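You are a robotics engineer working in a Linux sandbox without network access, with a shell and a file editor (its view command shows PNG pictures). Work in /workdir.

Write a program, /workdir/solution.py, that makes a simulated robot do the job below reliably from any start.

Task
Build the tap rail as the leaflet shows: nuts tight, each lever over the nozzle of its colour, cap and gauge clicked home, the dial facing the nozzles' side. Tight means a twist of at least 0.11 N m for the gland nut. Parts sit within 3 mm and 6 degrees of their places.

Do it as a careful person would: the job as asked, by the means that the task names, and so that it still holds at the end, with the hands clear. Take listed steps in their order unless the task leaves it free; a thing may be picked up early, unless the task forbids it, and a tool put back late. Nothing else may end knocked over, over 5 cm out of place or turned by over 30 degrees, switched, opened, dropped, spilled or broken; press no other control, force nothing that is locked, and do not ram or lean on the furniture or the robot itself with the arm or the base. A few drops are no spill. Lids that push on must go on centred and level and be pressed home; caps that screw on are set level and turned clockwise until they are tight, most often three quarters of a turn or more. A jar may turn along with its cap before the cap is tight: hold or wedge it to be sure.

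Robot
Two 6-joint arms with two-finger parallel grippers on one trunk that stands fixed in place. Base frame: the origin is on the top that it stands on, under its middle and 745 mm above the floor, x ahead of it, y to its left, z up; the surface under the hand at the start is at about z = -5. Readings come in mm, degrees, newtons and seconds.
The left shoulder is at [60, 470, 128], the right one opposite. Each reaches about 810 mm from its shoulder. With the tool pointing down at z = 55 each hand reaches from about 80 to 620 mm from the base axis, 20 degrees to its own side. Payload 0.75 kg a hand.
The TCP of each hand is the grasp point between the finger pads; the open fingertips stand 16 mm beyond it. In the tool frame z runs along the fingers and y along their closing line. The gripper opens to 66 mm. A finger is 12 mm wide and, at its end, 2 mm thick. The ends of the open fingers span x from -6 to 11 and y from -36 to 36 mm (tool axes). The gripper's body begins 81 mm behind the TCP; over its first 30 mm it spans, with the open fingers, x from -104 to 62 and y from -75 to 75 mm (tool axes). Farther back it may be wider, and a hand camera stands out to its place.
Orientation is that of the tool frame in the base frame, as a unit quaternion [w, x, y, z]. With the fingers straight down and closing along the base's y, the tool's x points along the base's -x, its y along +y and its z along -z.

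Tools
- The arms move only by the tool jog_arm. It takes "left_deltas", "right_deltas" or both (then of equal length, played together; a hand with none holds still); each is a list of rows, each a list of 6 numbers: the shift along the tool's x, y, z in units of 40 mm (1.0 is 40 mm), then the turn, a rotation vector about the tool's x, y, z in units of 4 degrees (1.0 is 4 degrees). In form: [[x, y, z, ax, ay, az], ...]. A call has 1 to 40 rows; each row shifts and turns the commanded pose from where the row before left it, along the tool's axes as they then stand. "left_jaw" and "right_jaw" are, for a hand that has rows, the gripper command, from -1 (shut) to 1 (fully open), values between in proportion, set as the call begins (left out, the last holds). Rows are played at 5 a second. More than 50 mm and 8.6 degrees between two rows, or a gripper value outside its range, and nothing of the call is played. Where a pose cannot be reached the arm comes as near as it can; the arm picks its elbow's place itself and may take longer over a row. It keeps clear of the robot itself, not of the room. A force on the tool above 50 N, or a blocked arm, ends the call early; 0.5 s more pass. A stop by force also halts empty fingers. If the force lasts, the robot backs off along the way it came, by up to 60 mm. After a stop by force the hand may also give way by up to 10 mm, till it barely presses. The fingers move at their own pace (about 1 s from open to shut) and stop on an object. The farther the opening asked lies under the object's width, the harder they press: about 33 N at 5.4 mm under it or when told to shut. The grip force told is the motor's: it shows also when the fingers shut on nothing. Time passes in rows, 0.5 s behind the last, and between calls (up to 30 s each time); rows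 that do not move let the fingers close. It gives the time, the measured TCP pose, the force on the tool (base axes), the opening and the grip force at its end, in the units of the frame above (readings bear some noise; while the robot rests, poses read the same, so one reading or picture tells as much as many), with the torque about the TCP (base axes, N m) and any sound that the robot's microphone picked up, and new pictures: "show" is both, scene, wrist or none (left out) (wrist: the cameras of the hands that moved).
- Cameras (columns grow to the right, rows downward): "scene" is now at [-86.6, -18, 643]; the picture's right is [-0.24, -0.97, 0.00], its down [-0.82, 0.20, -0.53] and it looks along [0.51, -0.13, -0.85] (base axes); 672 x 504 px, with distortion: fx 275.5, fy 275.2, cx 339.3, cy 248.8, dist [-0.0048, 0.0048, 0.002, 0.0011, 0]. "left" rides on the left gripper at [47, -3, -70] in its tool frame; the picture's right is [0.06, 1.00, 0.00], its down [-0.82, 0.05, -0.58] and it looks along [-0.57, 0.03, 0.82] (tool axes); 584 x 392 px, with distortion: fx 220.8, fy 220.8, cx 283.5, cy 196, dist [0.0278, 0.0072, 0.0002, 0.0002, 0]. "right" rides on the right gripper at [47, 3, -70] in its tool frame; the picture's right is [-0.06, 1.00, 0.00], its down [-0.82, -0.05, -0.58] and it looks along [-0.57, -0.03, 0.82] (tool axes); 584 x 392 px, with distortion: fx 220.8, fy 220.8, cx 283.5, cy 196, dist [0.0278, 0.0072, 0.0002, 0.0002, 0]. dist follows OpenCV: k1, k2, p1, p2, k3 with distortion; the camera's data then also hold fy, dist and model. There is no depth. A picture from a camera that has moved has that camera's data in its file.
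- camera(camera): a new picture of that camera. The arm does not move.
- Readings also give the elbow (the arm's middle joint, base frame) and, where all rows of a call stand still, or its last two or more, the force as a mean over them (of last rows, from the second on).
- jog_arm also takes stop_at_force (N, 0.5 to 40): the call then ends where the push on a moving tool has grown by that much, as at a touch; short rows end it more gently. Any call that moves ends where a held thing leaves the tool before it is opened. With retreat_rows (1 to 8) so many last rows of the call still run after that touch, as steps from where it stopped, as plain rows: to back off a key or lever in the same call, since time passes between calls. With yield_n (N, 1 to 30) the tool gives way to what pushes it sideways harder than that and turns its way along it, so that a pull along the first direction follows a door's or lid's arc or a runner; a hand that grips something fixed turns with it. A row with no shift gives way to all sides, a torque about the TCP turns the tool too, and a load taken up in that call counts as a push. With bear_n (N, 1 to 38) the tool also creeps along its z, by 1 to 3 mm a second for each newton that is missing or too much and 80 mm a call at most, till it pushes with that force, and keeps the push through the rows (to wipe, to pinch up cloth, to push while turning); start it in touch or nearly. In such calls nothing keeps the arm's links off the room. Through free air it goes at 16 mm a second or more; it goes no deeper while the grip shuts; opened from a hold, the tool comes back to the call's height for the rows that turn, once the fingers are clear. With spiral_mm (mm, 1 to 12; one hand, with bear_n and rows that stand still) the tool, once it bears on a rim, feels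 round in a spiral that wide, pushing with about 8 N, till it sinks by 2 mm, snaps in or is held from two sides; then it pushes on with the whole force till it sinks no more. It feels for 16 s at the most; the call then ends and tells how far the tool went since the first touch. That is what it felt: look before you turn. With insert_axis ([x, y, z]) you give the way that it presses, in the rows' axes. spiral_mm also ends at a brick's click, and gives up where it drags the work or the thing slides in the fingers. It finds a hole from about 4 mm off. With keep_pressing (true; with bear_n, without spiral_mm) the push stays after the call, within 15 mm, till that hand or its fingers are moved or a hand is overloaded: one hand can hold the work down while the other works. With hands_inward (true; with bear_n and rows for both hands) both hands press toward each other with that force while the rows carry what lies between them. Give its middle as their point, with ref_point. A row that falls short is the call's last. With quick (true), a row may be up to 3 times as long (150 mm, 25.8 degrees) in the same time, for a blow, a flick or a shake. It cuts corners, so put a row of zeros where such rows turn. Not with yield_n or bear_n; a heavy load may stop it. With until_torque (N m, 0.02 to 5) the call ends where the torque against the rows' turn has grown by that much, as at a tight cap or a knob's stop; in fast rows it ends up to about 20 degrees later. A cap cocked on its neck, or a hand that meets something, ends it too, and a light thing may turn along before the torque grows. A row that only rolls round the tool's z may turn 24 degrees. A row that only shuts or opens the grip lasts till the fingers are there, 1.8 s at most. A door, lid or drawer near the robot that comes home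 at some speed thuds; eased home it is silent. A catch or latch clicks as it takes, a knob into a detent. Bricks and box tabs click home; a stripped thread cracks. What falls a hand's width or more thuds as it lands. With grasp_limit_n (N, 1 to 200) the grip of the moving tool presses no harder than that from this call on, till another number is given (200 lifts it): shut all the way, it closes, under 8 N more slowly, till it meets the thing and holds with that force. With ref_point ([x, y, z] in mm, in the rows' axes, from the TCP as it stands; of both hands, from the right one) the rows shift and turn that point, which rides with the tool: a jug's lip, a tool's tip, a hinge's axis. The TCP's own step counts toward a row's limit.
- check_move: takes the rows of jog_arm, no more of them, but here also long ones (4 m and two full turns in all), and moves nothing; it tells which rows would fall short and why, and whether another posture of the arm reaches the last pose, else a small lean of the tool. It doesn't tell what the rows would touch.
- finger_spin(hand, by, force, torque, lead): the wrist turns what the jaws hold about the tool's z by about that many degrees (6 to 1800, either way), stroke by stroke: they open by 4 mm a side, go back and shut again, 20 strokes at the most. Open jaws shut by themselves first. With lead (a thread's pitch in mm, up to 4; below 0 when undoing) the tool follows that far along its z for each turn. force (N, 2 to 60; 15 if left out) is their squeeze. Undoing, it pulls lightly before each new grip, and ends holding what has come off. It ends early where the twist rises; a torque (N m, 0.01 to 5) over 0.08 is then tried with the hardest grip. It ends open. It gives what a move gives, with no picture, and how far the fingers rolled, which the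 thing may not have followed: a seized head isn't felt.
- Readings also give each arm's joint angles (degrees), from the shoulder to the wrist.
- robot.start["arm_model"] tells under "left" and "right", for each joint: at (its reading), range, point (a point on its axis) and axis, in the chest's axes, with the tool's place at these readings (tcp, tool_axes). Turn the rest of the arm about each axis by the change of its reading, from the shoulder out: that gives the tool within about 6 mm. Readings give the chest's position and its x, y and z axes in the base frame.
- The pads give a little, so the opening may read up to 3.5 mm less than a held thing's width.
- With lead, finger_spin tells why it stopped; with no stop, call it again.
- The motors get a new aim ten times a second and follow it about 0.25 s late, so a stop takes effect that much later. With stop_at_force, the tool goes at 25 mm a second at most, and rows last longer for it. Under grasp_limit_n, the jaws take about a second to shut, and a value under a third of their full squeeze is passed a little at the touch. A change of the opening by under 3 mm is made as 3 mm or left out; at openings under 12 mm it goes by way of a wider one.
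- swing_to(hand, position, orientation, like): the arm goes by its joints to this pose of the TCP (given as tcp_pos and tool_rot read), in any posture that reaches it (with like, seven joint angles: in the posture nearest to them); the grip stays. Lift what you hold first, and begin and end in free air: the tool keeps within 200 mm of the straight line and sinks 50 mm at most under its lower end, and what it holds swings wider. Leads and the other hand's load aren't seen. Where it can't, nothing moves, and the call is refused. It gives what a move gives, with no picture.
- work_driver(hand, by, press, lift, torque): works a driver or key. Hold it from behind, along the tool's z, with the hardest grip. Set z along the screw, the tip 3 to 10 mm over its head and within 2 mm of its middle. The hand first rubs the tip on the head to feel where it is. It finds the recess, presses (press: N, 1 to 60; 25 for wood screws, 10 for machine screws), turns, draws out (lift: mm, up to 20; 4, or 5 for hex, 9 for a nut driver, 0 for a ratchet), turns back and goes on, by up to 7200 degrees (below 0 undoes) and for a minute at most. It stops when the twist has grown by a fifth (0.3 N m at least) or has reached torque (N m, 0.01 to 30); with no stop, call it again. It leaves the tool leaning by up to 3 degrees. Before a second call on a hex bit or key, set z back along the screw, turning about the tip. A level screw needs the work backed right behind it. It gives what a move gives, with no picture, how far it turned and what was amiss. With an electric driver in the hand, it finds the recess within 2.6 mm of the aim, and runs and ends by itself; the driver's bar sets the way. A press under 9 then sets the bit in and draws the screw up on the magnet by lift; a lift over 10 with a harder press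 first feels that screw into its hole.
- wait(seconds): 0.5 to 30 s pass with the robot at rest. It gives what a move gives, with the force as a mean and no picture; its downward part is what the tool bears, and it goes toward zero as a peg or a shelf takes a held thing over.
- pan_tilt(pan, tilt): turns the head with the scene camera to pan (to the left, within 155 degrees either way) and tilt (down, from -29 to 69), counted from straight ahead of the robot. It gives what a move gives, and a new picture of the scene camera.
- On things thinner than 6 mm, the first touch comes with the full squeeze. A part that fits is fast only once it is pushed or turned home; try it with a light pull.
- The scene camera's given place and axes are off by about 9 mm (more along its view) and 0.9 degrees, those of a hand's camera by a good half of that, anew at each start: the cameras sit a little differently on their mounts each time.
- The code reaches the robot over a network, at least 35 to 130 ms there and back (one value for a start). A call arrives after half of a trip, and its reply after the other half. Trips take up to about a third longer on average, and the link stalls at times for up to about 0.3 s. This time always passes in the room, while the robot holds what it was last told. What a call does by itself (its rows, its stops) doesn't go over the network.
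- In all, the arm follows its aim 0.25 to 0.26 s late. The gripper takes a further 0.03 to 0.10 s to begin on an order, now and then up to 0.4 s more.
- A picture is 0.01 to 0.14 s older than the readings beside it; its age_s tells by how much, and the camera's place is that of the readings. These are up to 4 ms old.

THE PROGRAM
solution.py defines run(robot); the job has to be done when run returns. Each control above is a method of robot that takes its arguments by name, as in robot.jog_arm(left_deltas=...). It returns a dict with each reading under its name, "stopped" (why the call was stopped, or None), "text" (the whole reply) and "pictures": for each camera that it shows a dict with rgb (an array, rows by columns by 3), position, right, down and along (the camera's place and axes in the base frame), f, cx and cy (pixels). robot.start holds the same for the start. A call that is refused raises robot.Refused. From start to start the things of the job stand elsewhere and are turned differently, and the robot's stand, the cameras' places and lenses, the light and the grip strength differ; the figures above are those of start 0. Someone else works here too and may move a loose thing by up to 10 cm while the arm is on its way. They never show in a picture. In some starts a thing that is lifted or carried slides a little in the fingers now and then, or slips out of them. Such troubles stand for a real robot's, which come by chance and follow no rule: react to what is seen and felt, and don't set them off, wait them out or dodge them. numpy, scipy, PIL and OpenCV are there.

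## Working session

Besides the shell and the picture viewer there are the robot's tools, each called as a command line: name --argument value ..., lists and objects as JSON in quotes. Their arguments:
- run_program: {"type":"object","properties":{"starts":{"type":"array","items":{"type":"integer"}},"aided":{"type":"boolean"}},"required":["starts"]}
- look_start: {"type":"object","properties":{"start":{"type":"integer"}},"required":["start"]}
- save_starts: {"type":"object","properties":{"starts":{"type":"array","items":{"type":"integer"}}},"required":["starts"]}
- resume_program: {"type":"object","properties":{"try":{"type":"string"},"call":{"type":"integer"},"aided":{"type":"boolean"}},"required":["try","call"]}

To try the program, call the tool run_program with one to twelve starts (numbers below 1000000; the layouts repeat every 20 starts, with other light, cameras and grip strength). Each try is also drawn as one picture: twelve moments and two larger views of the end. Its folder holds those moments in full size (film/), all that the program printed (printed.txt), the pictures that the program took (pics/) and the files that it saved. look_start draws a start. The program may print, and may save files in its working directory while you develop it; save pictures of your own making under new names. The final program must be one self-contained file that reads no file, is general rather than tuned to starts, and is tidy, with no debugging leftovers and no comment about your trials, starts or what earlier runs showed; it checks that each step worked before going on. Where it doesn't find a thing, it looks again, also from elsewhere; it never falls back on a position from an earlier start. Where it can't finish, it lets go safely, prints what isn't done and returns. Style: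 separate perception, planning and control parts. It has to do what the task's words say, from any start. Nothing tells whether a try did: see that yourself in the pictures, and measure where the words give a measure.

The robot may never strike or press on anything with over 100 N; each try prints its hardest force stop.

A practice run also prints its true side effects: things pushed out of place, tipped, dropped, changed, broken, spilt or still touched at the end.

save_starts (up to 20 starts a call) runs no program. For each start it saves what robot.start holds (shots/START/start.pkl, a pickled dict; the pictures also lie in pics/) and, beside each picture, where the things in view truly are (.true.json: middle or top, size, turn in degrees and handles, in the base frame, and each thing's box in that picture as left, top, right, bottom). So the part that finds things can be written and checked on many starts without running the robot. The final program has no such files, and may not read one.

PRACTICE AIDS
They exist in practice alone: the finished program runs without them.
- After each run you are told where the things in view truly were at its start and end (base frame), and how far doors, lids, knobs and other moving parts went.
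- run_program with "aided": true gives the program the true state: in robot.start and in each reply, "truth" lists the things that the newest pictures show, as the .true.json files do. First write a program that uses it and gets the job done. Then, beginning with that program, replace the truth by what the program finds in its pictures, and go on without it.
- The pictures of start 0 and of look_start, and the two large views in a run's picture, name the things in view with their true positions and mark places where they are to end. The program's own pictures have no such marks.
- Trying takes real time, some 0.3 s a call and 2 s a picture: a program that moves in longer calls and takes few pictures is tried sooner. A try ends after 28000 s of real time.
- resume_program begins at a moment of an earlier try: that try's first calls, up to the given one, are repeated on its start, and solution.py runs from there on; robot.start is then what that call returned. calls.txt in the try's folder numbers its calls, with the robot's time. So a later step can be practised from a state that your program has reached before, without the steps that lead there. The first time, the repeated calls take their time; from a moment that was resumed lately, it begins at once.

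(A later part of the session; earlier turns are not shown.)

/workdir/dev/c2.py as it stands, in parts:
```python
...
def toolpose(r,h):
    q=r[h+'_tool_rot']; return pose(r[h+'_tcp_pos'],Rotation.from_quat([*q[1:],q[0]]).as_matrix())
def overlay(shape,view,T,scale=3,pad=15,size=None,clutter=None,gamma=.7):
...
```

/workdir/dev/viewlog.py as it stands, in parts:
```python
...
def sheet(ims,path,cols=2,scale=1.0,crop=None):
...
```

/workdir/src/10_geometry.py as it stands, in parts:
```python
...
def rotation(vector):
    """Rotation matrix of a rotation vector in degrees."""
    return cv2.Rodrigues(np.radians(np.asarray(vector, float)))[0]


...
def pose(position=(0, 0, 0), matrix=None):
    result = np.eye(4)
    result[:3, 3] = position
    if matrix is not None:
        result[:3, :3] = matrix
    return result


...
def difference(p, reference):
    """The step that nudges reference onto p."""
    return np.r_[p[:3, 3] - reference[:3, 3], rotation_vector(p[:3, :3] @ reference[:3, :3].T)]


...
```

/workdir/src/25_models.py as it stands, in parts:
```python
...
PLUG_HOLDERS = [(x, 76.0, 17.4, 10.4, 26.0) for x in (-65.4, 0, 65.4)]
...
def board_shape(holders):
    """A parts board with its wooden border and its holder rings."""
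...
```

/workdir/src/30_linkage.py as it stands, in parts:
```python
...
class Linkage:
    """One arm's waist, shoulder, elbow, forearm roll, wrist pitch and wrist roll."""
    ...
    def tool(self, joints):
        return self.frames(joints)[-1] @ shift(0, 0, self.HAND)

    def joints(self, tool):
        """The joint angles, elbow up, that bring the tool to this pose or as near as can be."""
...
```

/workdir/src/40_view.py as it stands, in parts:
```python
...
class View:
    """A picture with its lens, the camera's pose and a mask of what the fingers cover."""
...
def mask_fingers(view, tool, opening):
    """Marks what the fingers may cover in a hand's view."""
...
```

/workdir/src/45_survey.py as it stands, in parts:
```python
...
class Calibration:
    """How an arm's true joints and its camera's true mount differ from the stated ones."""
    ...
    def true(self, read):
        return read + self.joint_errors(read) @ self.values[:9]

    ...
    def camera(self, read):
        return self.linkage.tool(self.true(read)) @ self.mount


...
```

```bash
cd /workdir && cat src/70_arm.py src/80_hand.py
```

```text
# ----------------------------------------------------------------------------
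# Control: the arms, with their soft and sticky joints.
# ----------------------------------------------------------------------------

class Setback(Exception):
    """A step didn't go as planned; looking again and another attempt may mend it."""


class Link:
    """The robot, and the last readings that it gave."""

    def __init__(self, robot):
        self.robot, self.reading = robot, robot.start

    def call(self, control, **arguments):
        try:
            reply = getattr(self.robot, control)(**arguments)
        except self.robot.Refused as refusal:
            raise Setback(f"{control} was refused: {refusal}") from refusal
        if "left_tcp_pos" in reply:
            self.reading = reply
        return reply


class Arm:
    """Moves one arm to true joint angles by aiming past them as far as weight and friction need."""

    STIFFNESS = np.array([0.75, 4.4, 3.9, 0.18, 0.65, 0.18])
    BRISK, STEADY, SLOW = 40.0, 14.0, 3.0

    def __init__(self, link, side):
        self.link, self.side, self.linkage = link, side, Linkage(side)
        camera = stated_camera_pose(link.robot.start["pictures"][side])
        self.calibration = Calibration(self.linkage, inverse(self.stated_tool) @ camera)
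        self.aim, self.goal = self.read, self.joints
        self.way, self.trim, self.push = np.zeros(6), np.zeros(6), np.zeros(6)
        self.load = None

    def _reading(self, name):
        return self.link.reading[f"{self.side}_{name}"]

    @property
    def stated_tool(self):
        return pose(self._reading("tcp_pos"), Rotation.from_quat(np.roll(self._reading("tool_rot"), -1)).as_matrix())

    @property
    def read(self):
        return self.linkage.joints(self.stated_tool)

    @property
    def joints(self):
        return self.calibration.true(self.read)

    @property
    def tool(self):
        return self.linkage.tool(self.joints)

    @property
    def opening(self):
        return float(self._reading("gripper_width"))

    @property
    def force(self):
        return np.array(self._reading("ft_force"), float)

    def view(self, picture=None):
        picture = picture or self.link.call("camera", camera=self.side)["pictures"][self.side]
        view = View(picture, self.calibration.camera(self.read))
        mask_fingers(view, self.tool, self.opening)
        return view

    def take_over(self):
        """Commands the pose that the arm has, so that the command is known."""
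        self.aim = self.read
        tool, flip = self.linkage.tool(self.aim), self.linkage.sign
        like = np.insert(self.aim * [flip, 1, 1, flip, 1, flip], 2, 0)
        quaternion = np.roll(Rotation.from_matrix(tool[:3, :3]).as_quat(), 1)
        self.link.call("swing_to", hand=self.side, position=tool[:3, 3].tolist(),
                       orientation=quaternion.tolist(), like=like.tolist())
        self.goal, self.way, self.trim, self.push = self.joints, np.zeros(6), np.zeros(6), np.zeros(6)

    def _aim_for(self, joints, push):
        sag = self.linkage.sag(joints)
        droop = np.array([0, 0.3 - 2.4 * sag[1], -0.4, 0, 0.05, 0])
        friction = np.array([0.1, 0.12 + 0.8 * abs(sag[1]), 0.28, 0.14, 0.22, 0.17])
        torque = self.linkage.jacobian(joints).T @ np.r_[np.degrees(push[:3]) / 1000, push[3:]]
        return self.calibration.read(joints) + droop + friction * self.way + self.trim + torque / self.STIFFNESS

    def _rows_to(self, aim):
        step = inverse(self.linkage.tool(self.aim)) @ self.linkage.tool(aim)
        row = np.r_[step[:3, 3] / 40, rotation_vector(step) / 4]
        if np.linalg.norm(row[:3]) > 1.2 or np.linalg.norm(row[3:]) > 2.1:
            return self._rows_to((self.aim + aim) / 2) + self._rows_to(aim)
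        self.aim = aim
        return [row.tolist()]

    def _play(self, rows, opening=None, **options):
        if opening is not None:
            options[f"{self.side}_jaw"] = float(np.clip(2 * opening / FULL_OPENING - 1, -1, 1))
        for first in range(0, len(rows), 40):
            reply = self.link.call("jog_arm", **{f"{self.side}_deltas": rows[first:first + 40]}, **options)
            if reply["stopped"] or "out of reach" in reply["text"]:
                self.aim, self.goal = self.read, self.joints
                self.way, self.trim, self.push = np.zeros(6), np.zeros(6), np.zeros(6)
                raise Setback(f"the {self.side} arm was stopped: {reply['stopped'] or 'out of reach'}")
        return reply

    def follow(self, path, pace=BRISK, push=np.zeros(6), rest=0, **options):
        """Goes through these joint angles at up to pace mm a row, while its push (N, N m) changes to push."""
        path = np.vstack([self.goal, path])
        tools = [self.linkage.tool(joints) for joints in path]
        steps = np.array([difference(b, a) for a, b in zip(tools, tools[1:])])
        lengths = np.maximum(np.linalg.norm(steps[:, :3], axis=1), 5 * np.linalg.norm(steps[:, 3:], axis=1))
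        marks = np.r_[0, np.cumsum(lengths + 1e-6)]
        effort = max(marks[-1], np.linalg.norm((push - self.push) * [1, 1, 1, 50, 50, 50]))
        for count in itertools.count(1):
            speeds = np.minimum(np.minimum(np.arange(count), np.arange(count)[::-1]) + 1, 3) * pace / 3
            if speeds.sum() >= effort:
                break
        rows = []
        for share in np.cumsum(speeds) / speeds.sum():
            joints = np.array([np.interp(share * marks[-1], marks, column) for column in path.T])
            self.way = np.clip(self.way + (joints - self.goal) / 0.15, -1, 1)
            self.goal = joints
            rows += self._rows_to(self._aim_for(joints, self.push + share * (push - self.push)))
        self.push = push
        return self._play(rows + [[0.0] * 6] * rest, **options)

    def slide(self, tool, pace=STEADY, **options):
        """Takes the tool to this pose in a straight line."""
        return self.follow(straight_path(self.linkage, self.goal, tool), pace, **options)

    def learn(self, gain=0.8):
        """Corrects the aim for what the joints, in free air, are now off their goal."""
        error = self.goal - self.joints
        spent = self.way * np.sign(error) > 0.6
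        self.trim += gain * error * np.where(spent, 1.0, 0.4)
        self.way = np.clip(self.way + np.where(np.abs(error) > 0.1, error, 0) / 0.4, -1, 1)

    def settle(self, tolerance=0.5, tries=8):
        """Works the tool up to its goal; tells whether it got within tolerance mm sideways."""
        for attempt in range(tries + 1):
            error = difference(self.tool, self.linkage.tool(self.goal))
            if max(np.linalg.norm(error[:2]), abs(error[2]) / 2.5, np.linalg.norm(error[3:]) / 1.5) < tolerance:
                return True
            if attempt < tries:
                self.learn()
                self.follow([self.goal], self.SLOW)
        return False

    def grip(self, opening, **options):
        rows = 2 + math.ceil(abs(self.opening - opening) / 16)
        return self._play([[0.0] * 6] * rows, opening, **options)


class Crew:
    """Both arms at one bench: one works while the other keeps out of its way."""

    def __init__(self, robot):
        self.link = Link(robot)
        self.arms = {side: Arm(self.link, side) for side in ("left", "right")}
        self.survey = Survey(arm.calibration for arm in self.arms.values())
        self.bench, self.head, self.busy = None, None, None

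    def space(self, arm, opening=None, without=()):
        load = np.zeros((0, 3))
        if arm.load is not None:
            load, without = apply(arm.load.grasp, arm.load.shape.points[::3]), (*without, arm.load)
        obstacles = robot_shape() if self.bench is None else self.bench.obstacles(without)
        return Space(arm.linkage, obstacles, arm.opening if opening is None else opening, load)

    def travel(self, arm, tool, opening=None, **options):
        """Takes the tool to this pose by a free way, after the other arm has made room."""
        if self.busy not in (None, arm):
            self.park(self.busy)
        self.busy = arm
        path = self.space(arm, max(arm.opening, opening or 0)).route(arm.goal, arm.linkage.joints(tool))
        if path is None:
            raise Setback(f"no free way for the {arm.side} arm")
        return arm.follow(path, opening=opening, **options)

    def park(self, arm):
        self.travel(arm, pose((230, -440 * arm.linkage.sign, 280), DOWN))
        self.busy = None

    def choose_view(self, arm, target, wishes, opening=FULL_OPENING):
        """The first of the wished (wrist roll, distance, outward lean, sideways lean) that the arm can take."""
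        space, outward = self.space(arm, opening), unit((target - arm.linkage.shoulder) * [1, 1, 0])
        for roll, away, out, side in wishes:
            lean = side * outward + out * np.cross(outward, Z)
            tool = viewpoint(arm.calibration.mount, target, heading(outward) - roll, away, lean[:2])
            joints = arm.linkage.joints(tool)
            if arm.linkage.margin(joints) > 0 and space.gap(joints) > 22:
                return tool
        return None

    def look_from(self, arm, tool, opening=FULL_OPENING):
        reply = self.travel(arm, tool, opening, rest=1, show="wrist")
        return arm.view(reply["pictures"][arm.side])

    def look_with_head(self):
        return View(self.link.call("pan_tilt", pan=0, tilt=58)["pictures"]["scene"])

    def calibrate_mount(self, arm):
        for opening in (44, FULL_OPENING):
            picture = arm.grip(opening, show="wrist")["pictures"][arm.side]
            view = View(picture, arm.calibration.mount)
            found = find_fingers(view, arm.opening)
            print("fingers", found.support)
            if found.support > 0.7:
                self.survey.add(arm.calibration, None, None, view, found)

    def sight(self, arm, landmark, view, known):
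        """Fits a landmark in a view and lets the survey learn from it."""
        yaws = (-3, 0, 3) if landmark in self.survey.landmarks else (-4, 0, 4, 176, 180, 184)
        found = find_near(landmark.shape, view, landmark.pose, 12 if known else 42, yaws)
        print("sight", arm.side, round(found.support, 2), round(found.length), difference(found.pose, landmark.pose))
        if found.support < 0.55 or found.length < 500:
            return False
        if landmark not in self.survey.landmarks:
            landmark.pose = landmark.guess = level(found.pose, self.bench.table)
        self.survey.add(arm.calibration, arm.read, landmark, view, found)
        arm.goal = arm.goal
        return True

    def calibrate(self, arm):
        """Looks at the rail from many postures, which shows how the joints' readings are off."""
        rail, seen = self.bench.rail, 0
        postures = [(90, 240, 0, 0), (150, 190, 10, 18), (40, 190, 25, 0), (0, 180, 8, -18),
                    (-50, 170, 0, 0), (-100, 200, 25, 12), (-150, 170, 5, -8), (-80, 150, 0, 0)]
        for roll, away, out, side in postures:
            middle = apply(rail.pose, (0, 0, BAR_TOP))
            wishes = [(roll, away + farther, out + more, side) for more in range(0, 41, 5) for farther in (0, 30)]
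            tool = self.choose_view(arm, middle, wishes)
            if tool is not None:
                seen += self.sight(arm, rail, self.look_from(arm, tool), seen >= 3)
        return seen
```

```bash
cd /workdir && cat dev/c2.py dev/m11.py dev/m12.py dev/m9.py dev/logbot.py dev/e6.py dev/viewlog.py dev/build.sh; cat layouts.txt | head -80
```

```text
import sys,pickle,json,time,glob,os
sys.path.insert(0,'/workdir/dev')
for _f in sorted(glob.glob('/workdir/src/*.py')): exec(compile(open(_f).read(),_f,'exec'))
from viewlog import sheet
np.set_printoptions(suppress=True,linewidth=200,precision=2)
def toolpose(r,h):
    q=r[h+'_tool_rot']; return pose(r[h+'_tcp_pos'],Rotation.from_quat([*q[1:],q[0]]).as_matrix())
def overlay(shape,view,T,scale=3,pad=15,size=None,clutter=None,gamma=.7):
    e=match_edges(shape,T,view,2,clutter); uv=e.pixels
    if len(uv)==0: uv=view.project(T[:3,3])[None].clip(0,view.size-1)
    lo=np.maximum(uv.min(0)-pad,0).astype(int);hi=(uv.max(0)+pad).astype(int)
    if size:
        c=(lo+hi)//2; r=max(hi-lo)//2+1; lo=np.maximum(c-r,0);hi=lo+2*r; scale=size/(2*r)
    im=(255*(view.rgb[lo[1]:hi[1],lo[0]:hi[0]]/255.)**gamma).astype(np.uint8)
    im=cv2.resize(im,None,fx=scale,fy=scale,interpolation=cv2.INTER_CUBIC)
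    for p,o,t in zip((uv-lo+.5)*scale-.5,e.offset,e.trust):
        cv2.circle(im,(int(p[0]*16),int(p[1]*16)),18,(0,255,0) if abs(o)<.7 and t>.4 else (255,0,255),-1,cv2.LINE_AA,4)
    return im
def dark_mask(view):
    g=cv2.GaussianBlur(view.rgb.max(2).astype(np.float32),(0,0),1.5)
    m=(g<40).astype(np.uint8); m[:135]=0; m[:, 235:335]=0
    m=cv2.morphologyEx(m,cv2.MORPH_OPEN,np.ones((9,9),np.uint8))
    n,l=cv2.connectedComponents(m); keep=set(l[-1][l[-1]>0])|set(l[200:,0][l[200:,0]>0])|set(l[200:,-1][l[200:,-1]>0])
    return cv2.dilate(np.isin(l,list(keep)).astype(np.uint8),np.ones((7,7),np.uint8))>0
def geofit(make,g,free,obs,reaches=(4,3,3,2,2,2,1.5,1.5),sig=2.,quiet=False):
    """obs: list of dict(view,T,anchor,prior)"""
    g=dict(g); g0=dict(g)
    for reach in reaches:
        sh=make(g); H=np.zeros((len(free),)*2); b=np.zeros(len(free)); sh2=[make({**g,k:g[k]+.01}) for k in free]
        for o in obs:
            v=o['view']; f=fit(sh,[v],o['T'],o['prior'],(reach,reach),anchor=o['anchor']); T=o['T']=f.pose; o['s']=f.support
            e=match_edges(sh,T,v,reach); eye=apply(inverse(T),v.eye); P0=sh.outline(eye)[0]; w0=visible_outline(sh,T,v)[0]
            if len(w0)==0: continue
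            idx=np.argmin(((apply(T,P0)[None]-w0[:,None])**2).sum(2),1)
            G=np.stack([(((s2.outline(eye)[0]-P0)[idx]@T[:3,:3].T)/.01*e.jacobian[:,:3]).sum(1) for s2 in sh2],1); J=e.jacobian
            w=e.trust*e.length/8/((.3*reach)**2+e.offset**2)
            A=J.T@(w[:,None]*J)+o['prior'];B=J.T@(w[:,None]*G)
            H+=G.T@(w[:,None]*G)-B.T@np.linalg.solve(A,B); b+=G.T@(w*e.offset)-B.T@np.linalg.solve(A,J.T@(w*e.offset)-o['prior']@difference(T,o['anchor']))
        H+=np.eye(len(free))/sig**2; b-=np.array([g[k]-g0[k] for k in free])/sig**2
        for k,x in zip(free,np.linalg.solve(H,b)): g[k]+=1.3*x
    sd=np.sqrt(np.diag(np.linalg.inv(H)))
    if not quiet: print(' '.join(f'{k}={g[k]:.2f}({s:.1f})' for k,s in zip(free,sd)),'support',np.round([o['s'] for o in obs],2))
    return g
from c2 import *
RAIL=rail_shape()
def truthpose(t): return pose(t['centre'][:2]+[t['foot_top_z'][0]],rotation(Z*t['yaw']))
def wview(r,h,cal):
    q=cal.linkage.joints(toolpose(r,h)); v=View(r['pictures'][h],cal.camera(q)); mask_fingers(v,cal.linkage.tool(cal.true(q)),r[h+'_gripper_width']); return q,v
def calibrate(st,nviews=22,verbose=False):
    L=pickle.load(open(f'../runs/005_start{st}/log.pkl','rb')); r0=L[0][2]
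    cals={h:Calibration(Linkage(h),inverse(toolpose(r0,h))@stated_camera_pose(r0['pictures'][h])) for h in('right','left')}
    S=Survey(cals.values()); W=truthpose([x for x in r0['truth'] if x['name']=='tap rail'][0]); rail=Landmark(RAIL,W,[.3,.3,.3,.3]); obs=[]
    for h,c in cals.items():
        for i,(nm,k,r) in enumerate(L):
            if h in r.get('pictures',{}) and (i==0 or (nm=='jog_arm' and 40<r[h+'_gripper_width']<60)):
                v=View(r['pictures'][h],c.mount); sh=finger_outline(r[h+'_gripper_width'])
                f=max((fit(sh,[v],shift(*s),spread([7,7,7,.6,.6,.6]),(24,18,14)+WIDE) for s in [(0,0,0),(8,0,0),(-8,0,0)]),key=lambda f:f.support)
                S.add(c,None,None,v,f)
                if verbose: print('finger',h,f.support,c.values[9:])
        n=0
        for i,(nm,k,r) in enumerate(L[:63]):
            if nm!='jog_arm' or h not in r.get('pictures',{}) or r[h+'_gripper_width']<60 or n>=nviews: continue
            t=time.time(); q,v=wview(r,h,c); wide=n<3
            starts=likely_places(RAIL,[EdgeMap(v,3)],[rail.pose@turn(Z,a) for a in(-4,0,4)],grid(36,36,3),3) if wide else [rail.pose]
            f=max((fit(RAIL,[v],s,spread([10,10,10,3,3,3]),WIDE if wide else NEAR) for s in starts),key=lambda f:f.support)
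            if verbose: print(i,h,round(f.support,2),round(f.length),difference(f.pose,rail.pose),round(time.time()-t,2))
            if f.support>.5: S.add(c,q,rail,v,f); obs.append((h,q,v,i)); n+=1
    return L,cals,S,rail,obs
if __name__=='__main__':
    allobs=[];out={}
    for st in(0,6,9):
        L,cals,S,rail,obs=calibrate(st,verbose=st==6); out[st]=cals
        for h,c in cals.items(): print(st,h,c.values, np.std([S._linearise(s,len(S.covariance))[0] for s in S.sightings if s.calibration is c and s.landmark],0))
        print(difference(rail.pose,rail.guess))
    pickle.dump({st:{h:(c.values,c.stated_mount) for h,c in cals.items()} for st,cals in out.items()},open('cal2.pkl','wb'))
from m11 import *
def rail(g):
    G=type('G',(),g); s=Shape()
    s.box((-G.pl,-G.pw,0),(G.pl,G.pw,G.pz)); s.rectangle((-G.pl,-G.pw),(G.pl,G.pw),G.pz,[24,8])
    s.box((-G.bl,-G.bw,G.pz),(G.bl,G.bw,G.bz)); s.rectangle((-G.bl,-G.bw),(G.bl,G.bw),G.bz,[48,8])
    for x in (-G.px,0,G.px):
        boss,nozzle=shift(x,0,0),shift(x,0,G.nz)@turn(X,90)
        s.cone(G.r1,G.bz,G.r1,G.z1,3,boss); s.cone(G.r2,G.z1,G.r2,54,2,boss)
        for r,z in (G.r1,G.bz),(G.r1,G.z1),(G.r2t,54),(G.r3,54): s.ring(r,z,24,0,boss)
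        s.cone(G.nr,G.bw,G.nr,G.ny,2,nozzle); s.ring(G.nr,G.ny,14,0,nozzle); s.cone(G.nr2,G.ny,G.nr2,39.2,5,nozzle)
    s.cone(G.ir,G.bw,G.ir,39.2,6,shift(G.ix,0,G.iz)@turn(X,-90))
    sp,so=shift(-G.sx,0,0),shift(G.gx,0,0)
    s.cone(G.fr,G.bz,G.fr,G.fz,1,sp); s.cone(G.sr,G.fz,G.sr,G.sz,3,sp); s.ring(G.fr,G.fz,20,0,sp); s.ring(G.sh,G.sz,10,1,sp)
    s.cone(G.gr,G.bz,G.gr,G.gz,4,so); s.ring(G.gr,G.bz,20,0,so); s.ring(G.gr,G.gz,20,0,so); s.ring(G.gh,G.gz2,16,1,so)
    return s
g=dict(pl=145,pw=38.2,pz=7.7,bl=137.2,bw=15.3,bz=28.8,px=66,r1=15,z1=44.9,r2=12.8,r2t=12.8,r3=10.5,nz=19.2,nr=8.4,ny=20.8,nr2=4.6,ix=-104,iz=19.2,ir=4.6,sx=120,fr=10,fz=33.2,sr=5.9,sz=45.3,sh=2.8,gx=120,gr=11,gz=44.7,gz2=44.7,gh=6.7)
obs=[]
for st in(0,6,9):
    L,cals,S,rl,ob=calibrate(st)
    for h,q,v,i in ob[::3]: obs.append(dict(view=v.seen_from(cals[h].camera(q)),T=rl.pose,anchor=rl.pose,prior=spread([2,2,2,1,1,1])))
g=geofit(rail,g,[k for k in g if k not in('sx',)],obs,reaches=(3,3,2,2,2,1.5,1.5))
sheet([(k,overlay(rail(g),o['view'],o['T'],2.4)) for k,o in enumerate(obs[1::6])],'../v/a.png',2)
from c2 import *
exec(open('kin.py').read())
cal={'left':([-.5,-.5,.1,1.4,0,-1.3],[-3.8,-2.7,3.9,0,.3,.1]),'right':([.6,.3,-.7,-1.6,.5,-1.7],[-4.6,3.5,-3.8,-1.1,-.1,-.1])}
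L4=pickle.load(open('../runs/004_start0/log.pkl','rb'));L5=pickle.load(open('../runs/005_start0/log.pkl','rb'))
def view(r,h):
    p=r['pictures'][h]; t=toolpose(r,h); v=View(p,fk(h,ik(h,t)+cal[h][0])@nudge(inverse(t)@stated_camera_pose(p),np.array(cal[h][1]))); v.covered=dark_mask(v); return v
VL={i:view(L4[i][2],'left') for i in range(99,107)}; VR={i:view(L5[i][2],'right') for i in range(64,74)}
def plug(g):
    G=type('G',(),g); s=Shape(); s.cone(G.r0,0,G.r1,G.z1,8); s.ring(G.r0,0,20); s.ring(G.r1,G.z1,24); s.cone(G.r2,G.z1,G.r2,G.z2,7); s.ring(G.r2,G.z2,14);s.ring(G.r2,G.z1,14)
    a=G.a; s.box((-a,-a,G.z2),(a,a,G.z3)); s.rectangle((-a,-a),(a,a),G.z3,[4])
    for x in(-a,a):
        for y in(-a,a): s.line((x,y,G.z2),(x,y,G.z3),4)
    return s
def nut(g):
    G=type('G',(),g); s=Shape(); s.cone(G.r,0,G.r,G.h,4); s.ring(G.r,0,36); s.ring(G.r1,G.h,36); s.ring(G.rh,G.h,20,1); return s
def cap(g):
    G=type('G',(),g); s=Shape(); s.cone(G.r,0,G.r,G.z1,5); s.cone(G.r,G.z1,G.r1,G.h,0); s.ring(G.r,0,28); s.ring(G.r,G.z1,28); return s
def gauge(g):
    G=type('G',(),g); s=Shape(); F=shift(0,0,G.c)@turn(X,-90)
    s.cone(G.r,-G.t,G.r,G.t,5,F); s.cone(G.rb,-G.t,G.rb,-G.t+3,0,F); s.ring(G.rb,-G.t,44,0,F); s.ring(G.r,G.t,44,0,F)
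    s.cone(G.r0,0,G.r0,G.z0,6); s.ring(G.r0,0,12); s.cone(G.r1,G.z0,G.r1,G.z1,4); s.ring(G.r1,G.z0,16);s.ring(G.r1,G.z1,16); s.cone(G.r2,G.z1,G.r2,28,0); return s
def lever(g):
    G=type('G',(),g); s=Shape()
    s.box((-G.w,-G.y1,0),(G.w,G.y0,G.h)); s.box((-G.v,-G.y3,0),(G.v,-G.y1,G.k))
    c=[(G.w,G.y0),(-G.w,G.y0),(-G.w,-G.y1),(-G.v,-G.y2),(-G.u,-G.y3),(G.u,-G.y3),(G.v,-G.y2),(G.w,-G.y1)]
    s.loop([(x,y,0) for x,y in c],[7,7,3,10,5,10,3,7]); s.loop([(x,y,z) for (x,y),z in zip(c,[G.h,G.h,G.h,G.k,G.l,G.l,G.k,G.h])],[7,7,3,10,5,10,3,7])
    s.rectangle((-G.a,-G.a),(G.a,G.a),G.h,[4],1); return s
def board(g):
    G=type('G',(),g); s=Shape(); s.box((-G.a,-G.b,0),(G.a,G.b,10)); s.rectangle((-G.a+G.e,-G.b+G.e),(G.a-G.e,G.b-G.e),10,[30]); s.rectangle((-G.a,-G.b),(G.a,G.b),10,[30])
    for x in G.xs:
        F=shift(x*G.p,G.y,0); s.cone(G.r,10,G.r,G.h,3,F); s.ring(G.r,G.h,28,0,F); s.ring(G.ri,G.h,20,1,F)
    return s
P=lambda x,y,z,yaw:pose((x,y,z),rotation(Z*yaw))
def job(name,make,g,free,items,sig=(4,4,.5,.4,.4,4),R=WIDE):
    obs=[]
    for V,i,T in items:
        pr=spread(sig); f=fit(make(g),[V[i]],T,pr,R); obs.append(dict(view=V[i],T=f.pose,anchor=T,prior=pr,i=i))
    print(name,end=': '); g=geofit(make,g,free or list(g),obs); g=geofit(make,g,free or list(g),obs,quiet=True)
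    print('   ',{k:round(float(v),1) for k,v in g.items() if k!='xs'},[difference(o['T'],o['anchor'])[[0,1,2,5]].round(1).tolist() for o in obs])
    return [(name+str(o['i']),overlay(make(g),o['view'],o['T'],size=260,pad=8)) for o in obs]
if __name__=='__main__':
  ims=[]
  ims+=job('plug',plug,dict(r0=8.5,r1=10,z1=24,r2=6,z2=45,a=4,z3=55),['r0','r1','z1','r2','z2','a'],[(VL,i,P(187,124,5,-41)) for i in(100,101,103)]+[(VL,i,P(369,226,5,14)) for i in(105,106)]+[(VL,i,P(358,332,-5,-125)) for i in(105,106)])[1:]
  ims+=job('nut',nut,dict(r=18,h=14,r1=17,rh=6.5),['r','r1','rh'],[(VL,i,P(265,168,5,0)) for i in(101,102,103,104)])[:3]
  ims+=job('cap',cap,dict(r=11,z1=17,r1=8,h=20),['r','z1'],[(VL,i,P(198,294,5,0)) for i in(99,104)])[1:]
  Tg=P(282,-255,16,65)@turn(X,90)@shift(0,0,-38)
  ims+=job('gauge',gauge,dict(c=51,r=24,t=11,rb=25,r0=5.5,z0=15,r1=8,z1=24,r2=5),['c','r','rb','r0','z0','r1','z1'],[(VR,i,Tg) for i in(65,66,67,69)])
  Tb=P(303,-324,5,-6)@shift(0,18,0);Tr=P(239,-352,5,134)@shift(0,18,0)
  ims+=job('lever',lever,dict(w=10,y0=10,y1=10,y2=16,y3=46,v=7,u=7,h=14,k=10,l=10,a=4.3),['w','y0','y1','y2','y3','v','u','k','l','a'],[(VR,i,Tb) for i in(68,69,70)]+[(VR,i,Tr) for i in(69,71,72)])[:4]
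  ims+=job('boardL',board,dict(a=100,b=110,e=7,xs=(-1,0,1),p=62,y=75,r=18,ri=10.5,h=26),['e','p','y','r','ri','h'],[(VL,i,P(260,221,-5,-89)) for i in(99,105,106,102)],R=(16,)+WIDE)[:3]
  ims+=job('boardR',board,dict(a=100,b=110,e=7,xs=(0,),p=62,y=62,r=12,ri=6,h=25),['e','y','r','ri','h'],[(VR,i,P(274,-347,-5,-75)) for i in(64,68,69,70)],R=(16,)+WIDE)[:3]
  sheet(ims,'../v/a.png',6)


import pickle, time, os
class LogBot:
    """dev only: records every call"""
    def __init__(s,robot):
        s._r=robot; s.start=robot.start; s.Refused=robot.Refused; s.log=[('start',{},robot.start)]; s.notes=[]
    def __getattr__(s,name):
        f=getattr(s._r,name)
        def g(**k):
            r=f(**k); s.log.append((name,k,r)); return r
        return g
    def note(s,*a): s.notes.append((len(s.log)-1,)+a)
    def save(s):
        pickle.dump(s.log,open('log.pkl','wb')); pickle.dump(s.notes,open('notes.pkl','wb'))
np.set_printoptions(suppress=True,linewidth=200,precision=2)

def run(robot):
    b=LogBot(robot); c=Crew(b); tr=robot.start['truth']
    try:
        for arm in c.arms.values(): arm.take_over(); c.park(arm)
        c.head=c.look_with_head(); b.note('head'); tr=b.log[-1][2]['truth']; c.bench=first_look(c.head)
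        for side in('right','left'):
            arm=c.arms[side]; c.calibrate_mount(arm); c.calibrate(arm)
            board=c.bench.boards[side]; mid=apply(board.pose,(0,0,10)); out=unit((mid-arm.linkage.shoulder)*[1,1,0]); tan=np.cross(Z,out); n=0
            for roll,d in((90,-110*tan),(90,0*tan),(90,110*tan),(0,110*out),(0,0*out),(0,-110*out)):
                tool=c.choose_view(arm,mid+d,[(roll,290,o,0) for o in(0,8,-8,16,-16,24,-24)])
                if tool is None: print('no view'); continue
                v=c.look_from(arm,tool); b.note('over',side); n+=c.sight(arm,board,v,n>=1)
            for t in tr:
                if 'rail' in t['name'] or t['centre'][1]*arm.linkage.sign>0: continue
                r0=np.clip(arm.goal[5],-100,100)
                for roll,o,s in((r0,0,0),(r0+(60 if r0<0 else -60),25,0)):
                    tool=c.choose_view(arm,np.array(t['centre'],float),[(roll+dr,aw,o*k,s) for aw in(160,185,210) for k in(1,-1) for dr in(0,40,-40,80,-80)])
                    if tool is None: print('no view',t['name']); continue
                    c.look_from(arm,tool); b.note('close',side,t)
            print(side,arm.calibration.values)
        c.park(c.busy)
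    finally:
        if c.bench: pickle.dump(dict(cal={h:(a.calibration.values,a.calibration.stated_mount) for h,a in c.arms.items()},rail=c.bench.rail.pose,boards={h:m.pose for h,m in c.bench.boards.items()},leaflet=c.bench.leaflet.pose,truth=tr),open('state.pkl','wb'))
        b.save()
import cv2,pickle,numpy as np,sys
def sheet(ims,path,cols=2,scale=1.0,crop=None):
    out=[]
    for name,im in ims:
        im=np.ascontiguousarray(im[:,:,::-1])
        if crop: im=im[crop[1]:crop[3],crop[0]:crop[2]]
        im=cv2.resize(im,None,fx=scale,fy=scale,interpolation=cv2.INTER_CUBIC)
        cv2.putText(im,str(name),(5,20),0,0.6,(0,255,255),2); out.append(im)
    H=max(o.shape[0] for o in out);W=max(o.shape[1] for o in out)
    out=[cv2.copyMakeBorder(o,0,H-o.shape[0],0,W-o.shape[1],0) for o in out]
    while len(out)%cols: out.append(out[0]*0)
    cv2.imwrite(path,np.vstack([np.hstack(out[i:i+cols]) for i in range(0,len(out),cols)]))
if __name__=='__main__':
    L=pickle.load(open(sys.argv[1],'rb'))
    idx=eval(sys.argv[2]); ims=[(i,p['rgb']) for i in idx for c,p in L[i][2].get('pictures',{}).items()]
    sheet(ims,sys.argv[3],int(sys.argv[4]),float(sys.argv[5]),eval(sys.argv[6]) if len(sys.argv)>6 else None)
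#!/bin/sh
# build.sh [extra dev files]
cd /workdir; cat src/*.py > solution.py
for f in "$@"; do cat dev/$f >> solution.py; done
python -c "import ast;ast.parse(open('/workdir/solution.py').read())" && wc -l solution.py
--- 0 [340.7, 88.2, 213.3] [353.7, -220.9, 244.3] [-13.8, 58.1]
   blanking cap   [198, 294, 15] [22, 22, 20] 74 0 [5, 25] 
   blue tap lever [303, -324, 12] [20, 56, 14] -6 0 [5, 19] 
   gland nut      [357, 129, 12] [36, 36, 14] 130 0 [5, 19] 
   gland nut      [246, 317, 12] [36, 36, 14] -12 0 [5, 19] 
   gland nut      [265, 168, 12] [36, 36, 14] -83 0 [5, 19] 
   pressure gauge [282, -255, 16] [50, 22, 76] 65 90 [5, 27] 
   red tap lever  [239, -352, 12] [20, 56, 14] 134 0 [5, 19] 
   tap rail       [255, -63, 22] [290, 79, 54] 158 0 [-5, 49] 
   tap rail leafl [528, -64, 127] [420, 193, 265] -87 0 [-5, 260] 
   tap rail parts [260, 221, 8] [200, 220, 26] -89 0 [-5, 21] 
   tap rail parts [274, -347, 7] [200, 220, 25] -75 0 [-5, 20] 
   taper plug     [369, 226, 32] [20, 20, 55] 14 0 [5, 60] 
   taper plug     [187, 124, 32] [20, 20, 55] -41 0 [5, 60] 
   taper plug     [358, 332, 22] [20, 20, 55] -125 0 [-5, 50] 
   yellow tap lev [336, -438, 11] [20, 56, 14] 45 20 [-6, 27] 
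--- 1 [338.0, 100.6, 246.1] [362.6, -205.2, 218.7] [-5.7, 60.1]
   blanking cap   [153, 225, 10] [22, 22, 20] 27 0 [0, 20] 
   blue tap lever [393, -270, 17] [20, 56, 14] -59 0 [10, 24] 
   gland nut      [272, 319, 14] [36, 36, 14] 13 28 [-2, 30] 
   gland nut      [390, 318, 17] [36, 36, 14] 46 0 [10, 24] 
   gland nut      [248, 117, 17] [36, 36, 14] 10 0 [10, 24] 
   pressure gauge [326, -438, 21] [50, 22, 76] 129 90 [10, 32] 
   red tap lever  [466, -436, 17] [20, 56, 14] -90 0 [10, 24] 
   tap rail       [272, -47, 27] [290, 79, 54] -19 0 [0, 54] 
   tap rail leafl [585, -80, 132] [420, 193, 265] -86 0 [0, 265] 
   tap rail parts [363, -351, 12] [200, 220, 25] -90 0 [0, 25] 
   tap rail parts [311, 215, 13] [200, 220, 26] -87 0 [0, 26] 
   taper plug     [352, 256, 37] [20, 20, 55] 84 0 [10, 65] 
   taper plug     [409, 171, 37] [20, 20, 55] -136 0 [10, 65] 
   taper plug     [366, 177, 37] [20, 20, 55] -51 0 [10, 65] 
   yellow tap lev [221, -253, 9] [20, 56, 14] -97 90 [-4, 21] 
--- 2 [328.9, 339.3, 305.0] [288.2, -14.9, 210.4] [6.8, 57.7]
   blanking cap   [240, 387, 13] [22, 22, 20] 75 0 [3, 23] 
   blue tap lever [349, -214, 7] [20, 56, 14] 99 15 [-8, 21] 
   gland nut      [328, 458, 6] [36, 36, 14] 176 23 [-8, 20] 
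   gland nut      [258, 465, 7] [36, 36, 14] 155 26 [-10, 23] 
   gland nut      [285, 313, 10] [36, 36, 14] -32 0 [3, 17] 
   pressure gauge [271, -179, 14] [50, 22, 76] 150 90 [3, 25] 
   red tap lever  [260, -111, 10] [20, 56, 14] -86 0 [3, 17] 
   tap rail       [259, 62, 20] [290, 79, 54] -159 0 [-7, 47] 
   tap rail leafl [528, 38, 125] [420, 193, 265] -97 0 [-7, 258] 
   tap rail parts [228, -204, 5] [200, 220, 25] -97 0 [-7, 18] 
   tap rail parts [299, 351, 6] [200, 220, 26] -97 0 [-7, 19] 
   taper plug     [288, 366, 30] [20, 20, 55] 28 0 [3, 58] 
   taper plug     [404, 308, 30] [20, 20, 55] 142 0 [3, 58] 
   taper plug     [208, 298, 30] [20, 20, 55] -5 0 [3, 58] 
   yellow tap lev [306, -293, 10] [20, 56, 14] -116 0 [3, 17] 
--- 3 [367.8, 307.1, 218.9] [350.5, -42.9, 217.1] [4.5, 50.9]
   blanking cap   [163, 356, 10] [22, 22, 20] 94 90 [-4, 23] 
   blue tap lever [429, -258, 16] [20, 56, 14] 163 0 [9, 23] 
   gland nut      [331, 387, 16] [36, 36, 14] -33 0 [9, 23] 
   gland nut      [228, 416, 16] [36, 36, 14] 121 0 [9, 23] 
   gland nut      [239, 252, 16] [36, 36, 14] -109 0 [9, 23] 
   pressure gauge [235, -130, 15] [50, 22, 76] 163 83 [-6, 37] 
   red tap lever  [483, -246, 16] [20, 56, 14] -157 0 [9, 23] 
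   tap rail       [343, 81, 26] [290, 79, 54] -40 0 [-1, 53] 
   tap rail leafl [607, 69, 132] [420, 193, 265] -80 0 [-1, 264] 
   tap rail parts [294, 356, 12] [200, 220, 26] -82 0 [-1, 25] 
   tap rail parts [373, -199, 12] [200, 220, 25] -82 0 [-1, 24] 
   taper plug     [322, 501, 9] [20, 20, 55] 25 87 [-5, 23] 
   taper plug     [359, 323, 37] [20, 20, 55] -61 0 [9, 64] 
   taper plug     [414, 368, 27] [20, 20, 55] 164 0 [-1, 54] 
   yellow tap lev [487, -141, 13] [20, 56, 14] -125 16 [-1, 27] 
--- 4 [318.1, 271.8, 294.5] [286.3, -34.4, 209.8] [6.2, 60.1]
   blanking cap   [227, 417, 12] [22, 22, 20] 135 0 [2, 22] 
   blue tap lever [307, -168, 9] [20, 56, 14] -60 0 [2, 16] 
   gland nut      [299, 425, 6] [36, 36, 14] -37 28 [-11, 24] 
   gland nut      [406, 230, 5] [36, 36, 14] 23 23 [-11, 21] 
   gland nut      [237, 270, 9] [36, 36, 14] 126 0 [2, 16] 
   pressure gauge [321, -336, 13] [50, 22, 76] -155 90 [2, 24] 
   red tap lever  [204, -349, 1] [20, 56, 14] -19 90 [-11, 14] 
   tap rail       [286, 79, 19] [290, 79, 54] 32 0 [-8, 46] 
   tap rail leafl [534, 5, 125] [420, 193, 265] -97 0 [-8, 257] 
   tap rail parts [236, -232, 4] [200, 220, 25] -102 0 [-8, 17] 
   tap rail parts [297, 318, 5] [200, 220, 26] -97 0 [-8, 18] 
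   taper plug     [363, 402, 29] [20, 20, 55] -54 0 [2, 57] 
   taper plug     [322, 313, 29] [20, 20, 55] -120 0 [2, 57] 
   taper plug     [144, 305, 2] [20, 20, 55] -93 87 [-14, 17] 
   yellow tap lev [189, -204, 9] [20, 56, 14] 70 0 [2, 16] 
```

View /workdir/start0/pics/000_scene.png

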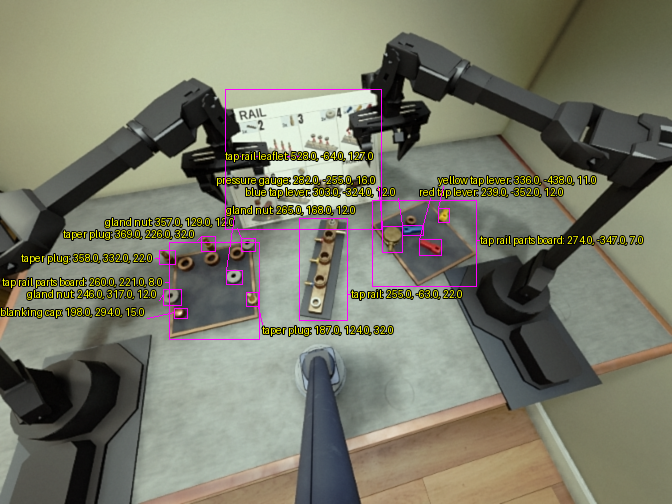

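```bash
cd /workdir/dev && cat > ds.py <<'EOF'
from c2 import *
class DS:
    def __init__(s,d):
        if not d.startswith('/'): d=sorted(glob.glob(f'/workdir/runs/{d}'))[-1]
        s.L=pickle.load(open(d+'/log.pkl','rb')); s.N=pickle.load(open(d+'/notes.pkl','rb')); s.S=pickle.load(open(d+'/state.pkl','rb'))
        s.cal={}
        for h,(v,m) in s.S['cal'].items():
            c=Calibration(Linkage(h),m); c.values=v; s.cal[h]=c
        s.truth=s.S['truth']
    def view(s,i,h=None):
        r=s.L[i][2]; h=h or list(r['pictures'])[0]
        if h=='scene': return View(r['pictures'][h])
        c=s.cal[h]; q=c.linkage.joints(toolpose(r,h)); v=View(r['pictures'][h],c.camera(q)); v.tool=c.linkage.tool(c.true(q)); v.opening=r[h+'_gripper_width']; mask_fingers(v,v.tool,v.opening); return v
    def views(s,kind,side=None): return [(n,s.view(n[0])) for n in s.N if n[1]==kind and (side is None or n[2]==side)]
    def board_truth(s,side):
        return [t for t in s.truth if 'board' in t['name'] and (t['centre'][1]>0)==(side=='left')][0]
def truthpose(t): return pose(t['centre'][:2]+[t['foot_top_z'][0]],rotation(Z*t['yaw']))
EOF
cat > m15.py <<'EOF'
from ds import *
ims=[]
for st in(0,3):
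    D=DS(f'008_start{st}'); T=truthpose(D.board_truth('left')); print(D.board_truth('left'),difference(D.S['boards']['left'],T), difference(D.S['rail'],truthpose([t for t in D.truth if t['name']=='tap rail'][0])))
    for n,v in D.views('over','left')[1::2]:
        ims.append((n[0],overlay(board_shape(PLUG_HOLDERS),v,T,size=600)))
sheet(ims,'../v/a.png',3)
EOF
python m15.py
```

```text
{'name': 'tap rail parts board', 'centre': [260.0, 221.0, 8.0], 'size': [200.0, 220.0, 26.0], 'yaw': -89.0, 'tilt': 0, 'foot_top_z': [-5.0, 21.0]} [-3.48 -1.86 -3.75  0.    0.   -0.3 ] [ 3.04 -0.19 -3.75  0.    0.    0.41]
{'name': 'tap rail parts board', 'centre': [294.0, 356.0, 12.0], 'size': [200.0, 220.0, 26.0], 'yaw': -82.0, 'tilt': 0, 'foot_top_z': [-1.0, 25.0]} [  5.63   0.9   -3.25   0.     0.   179.45] [ 3.14 -1.15 -3.25  0.    0.   -1.14]
```

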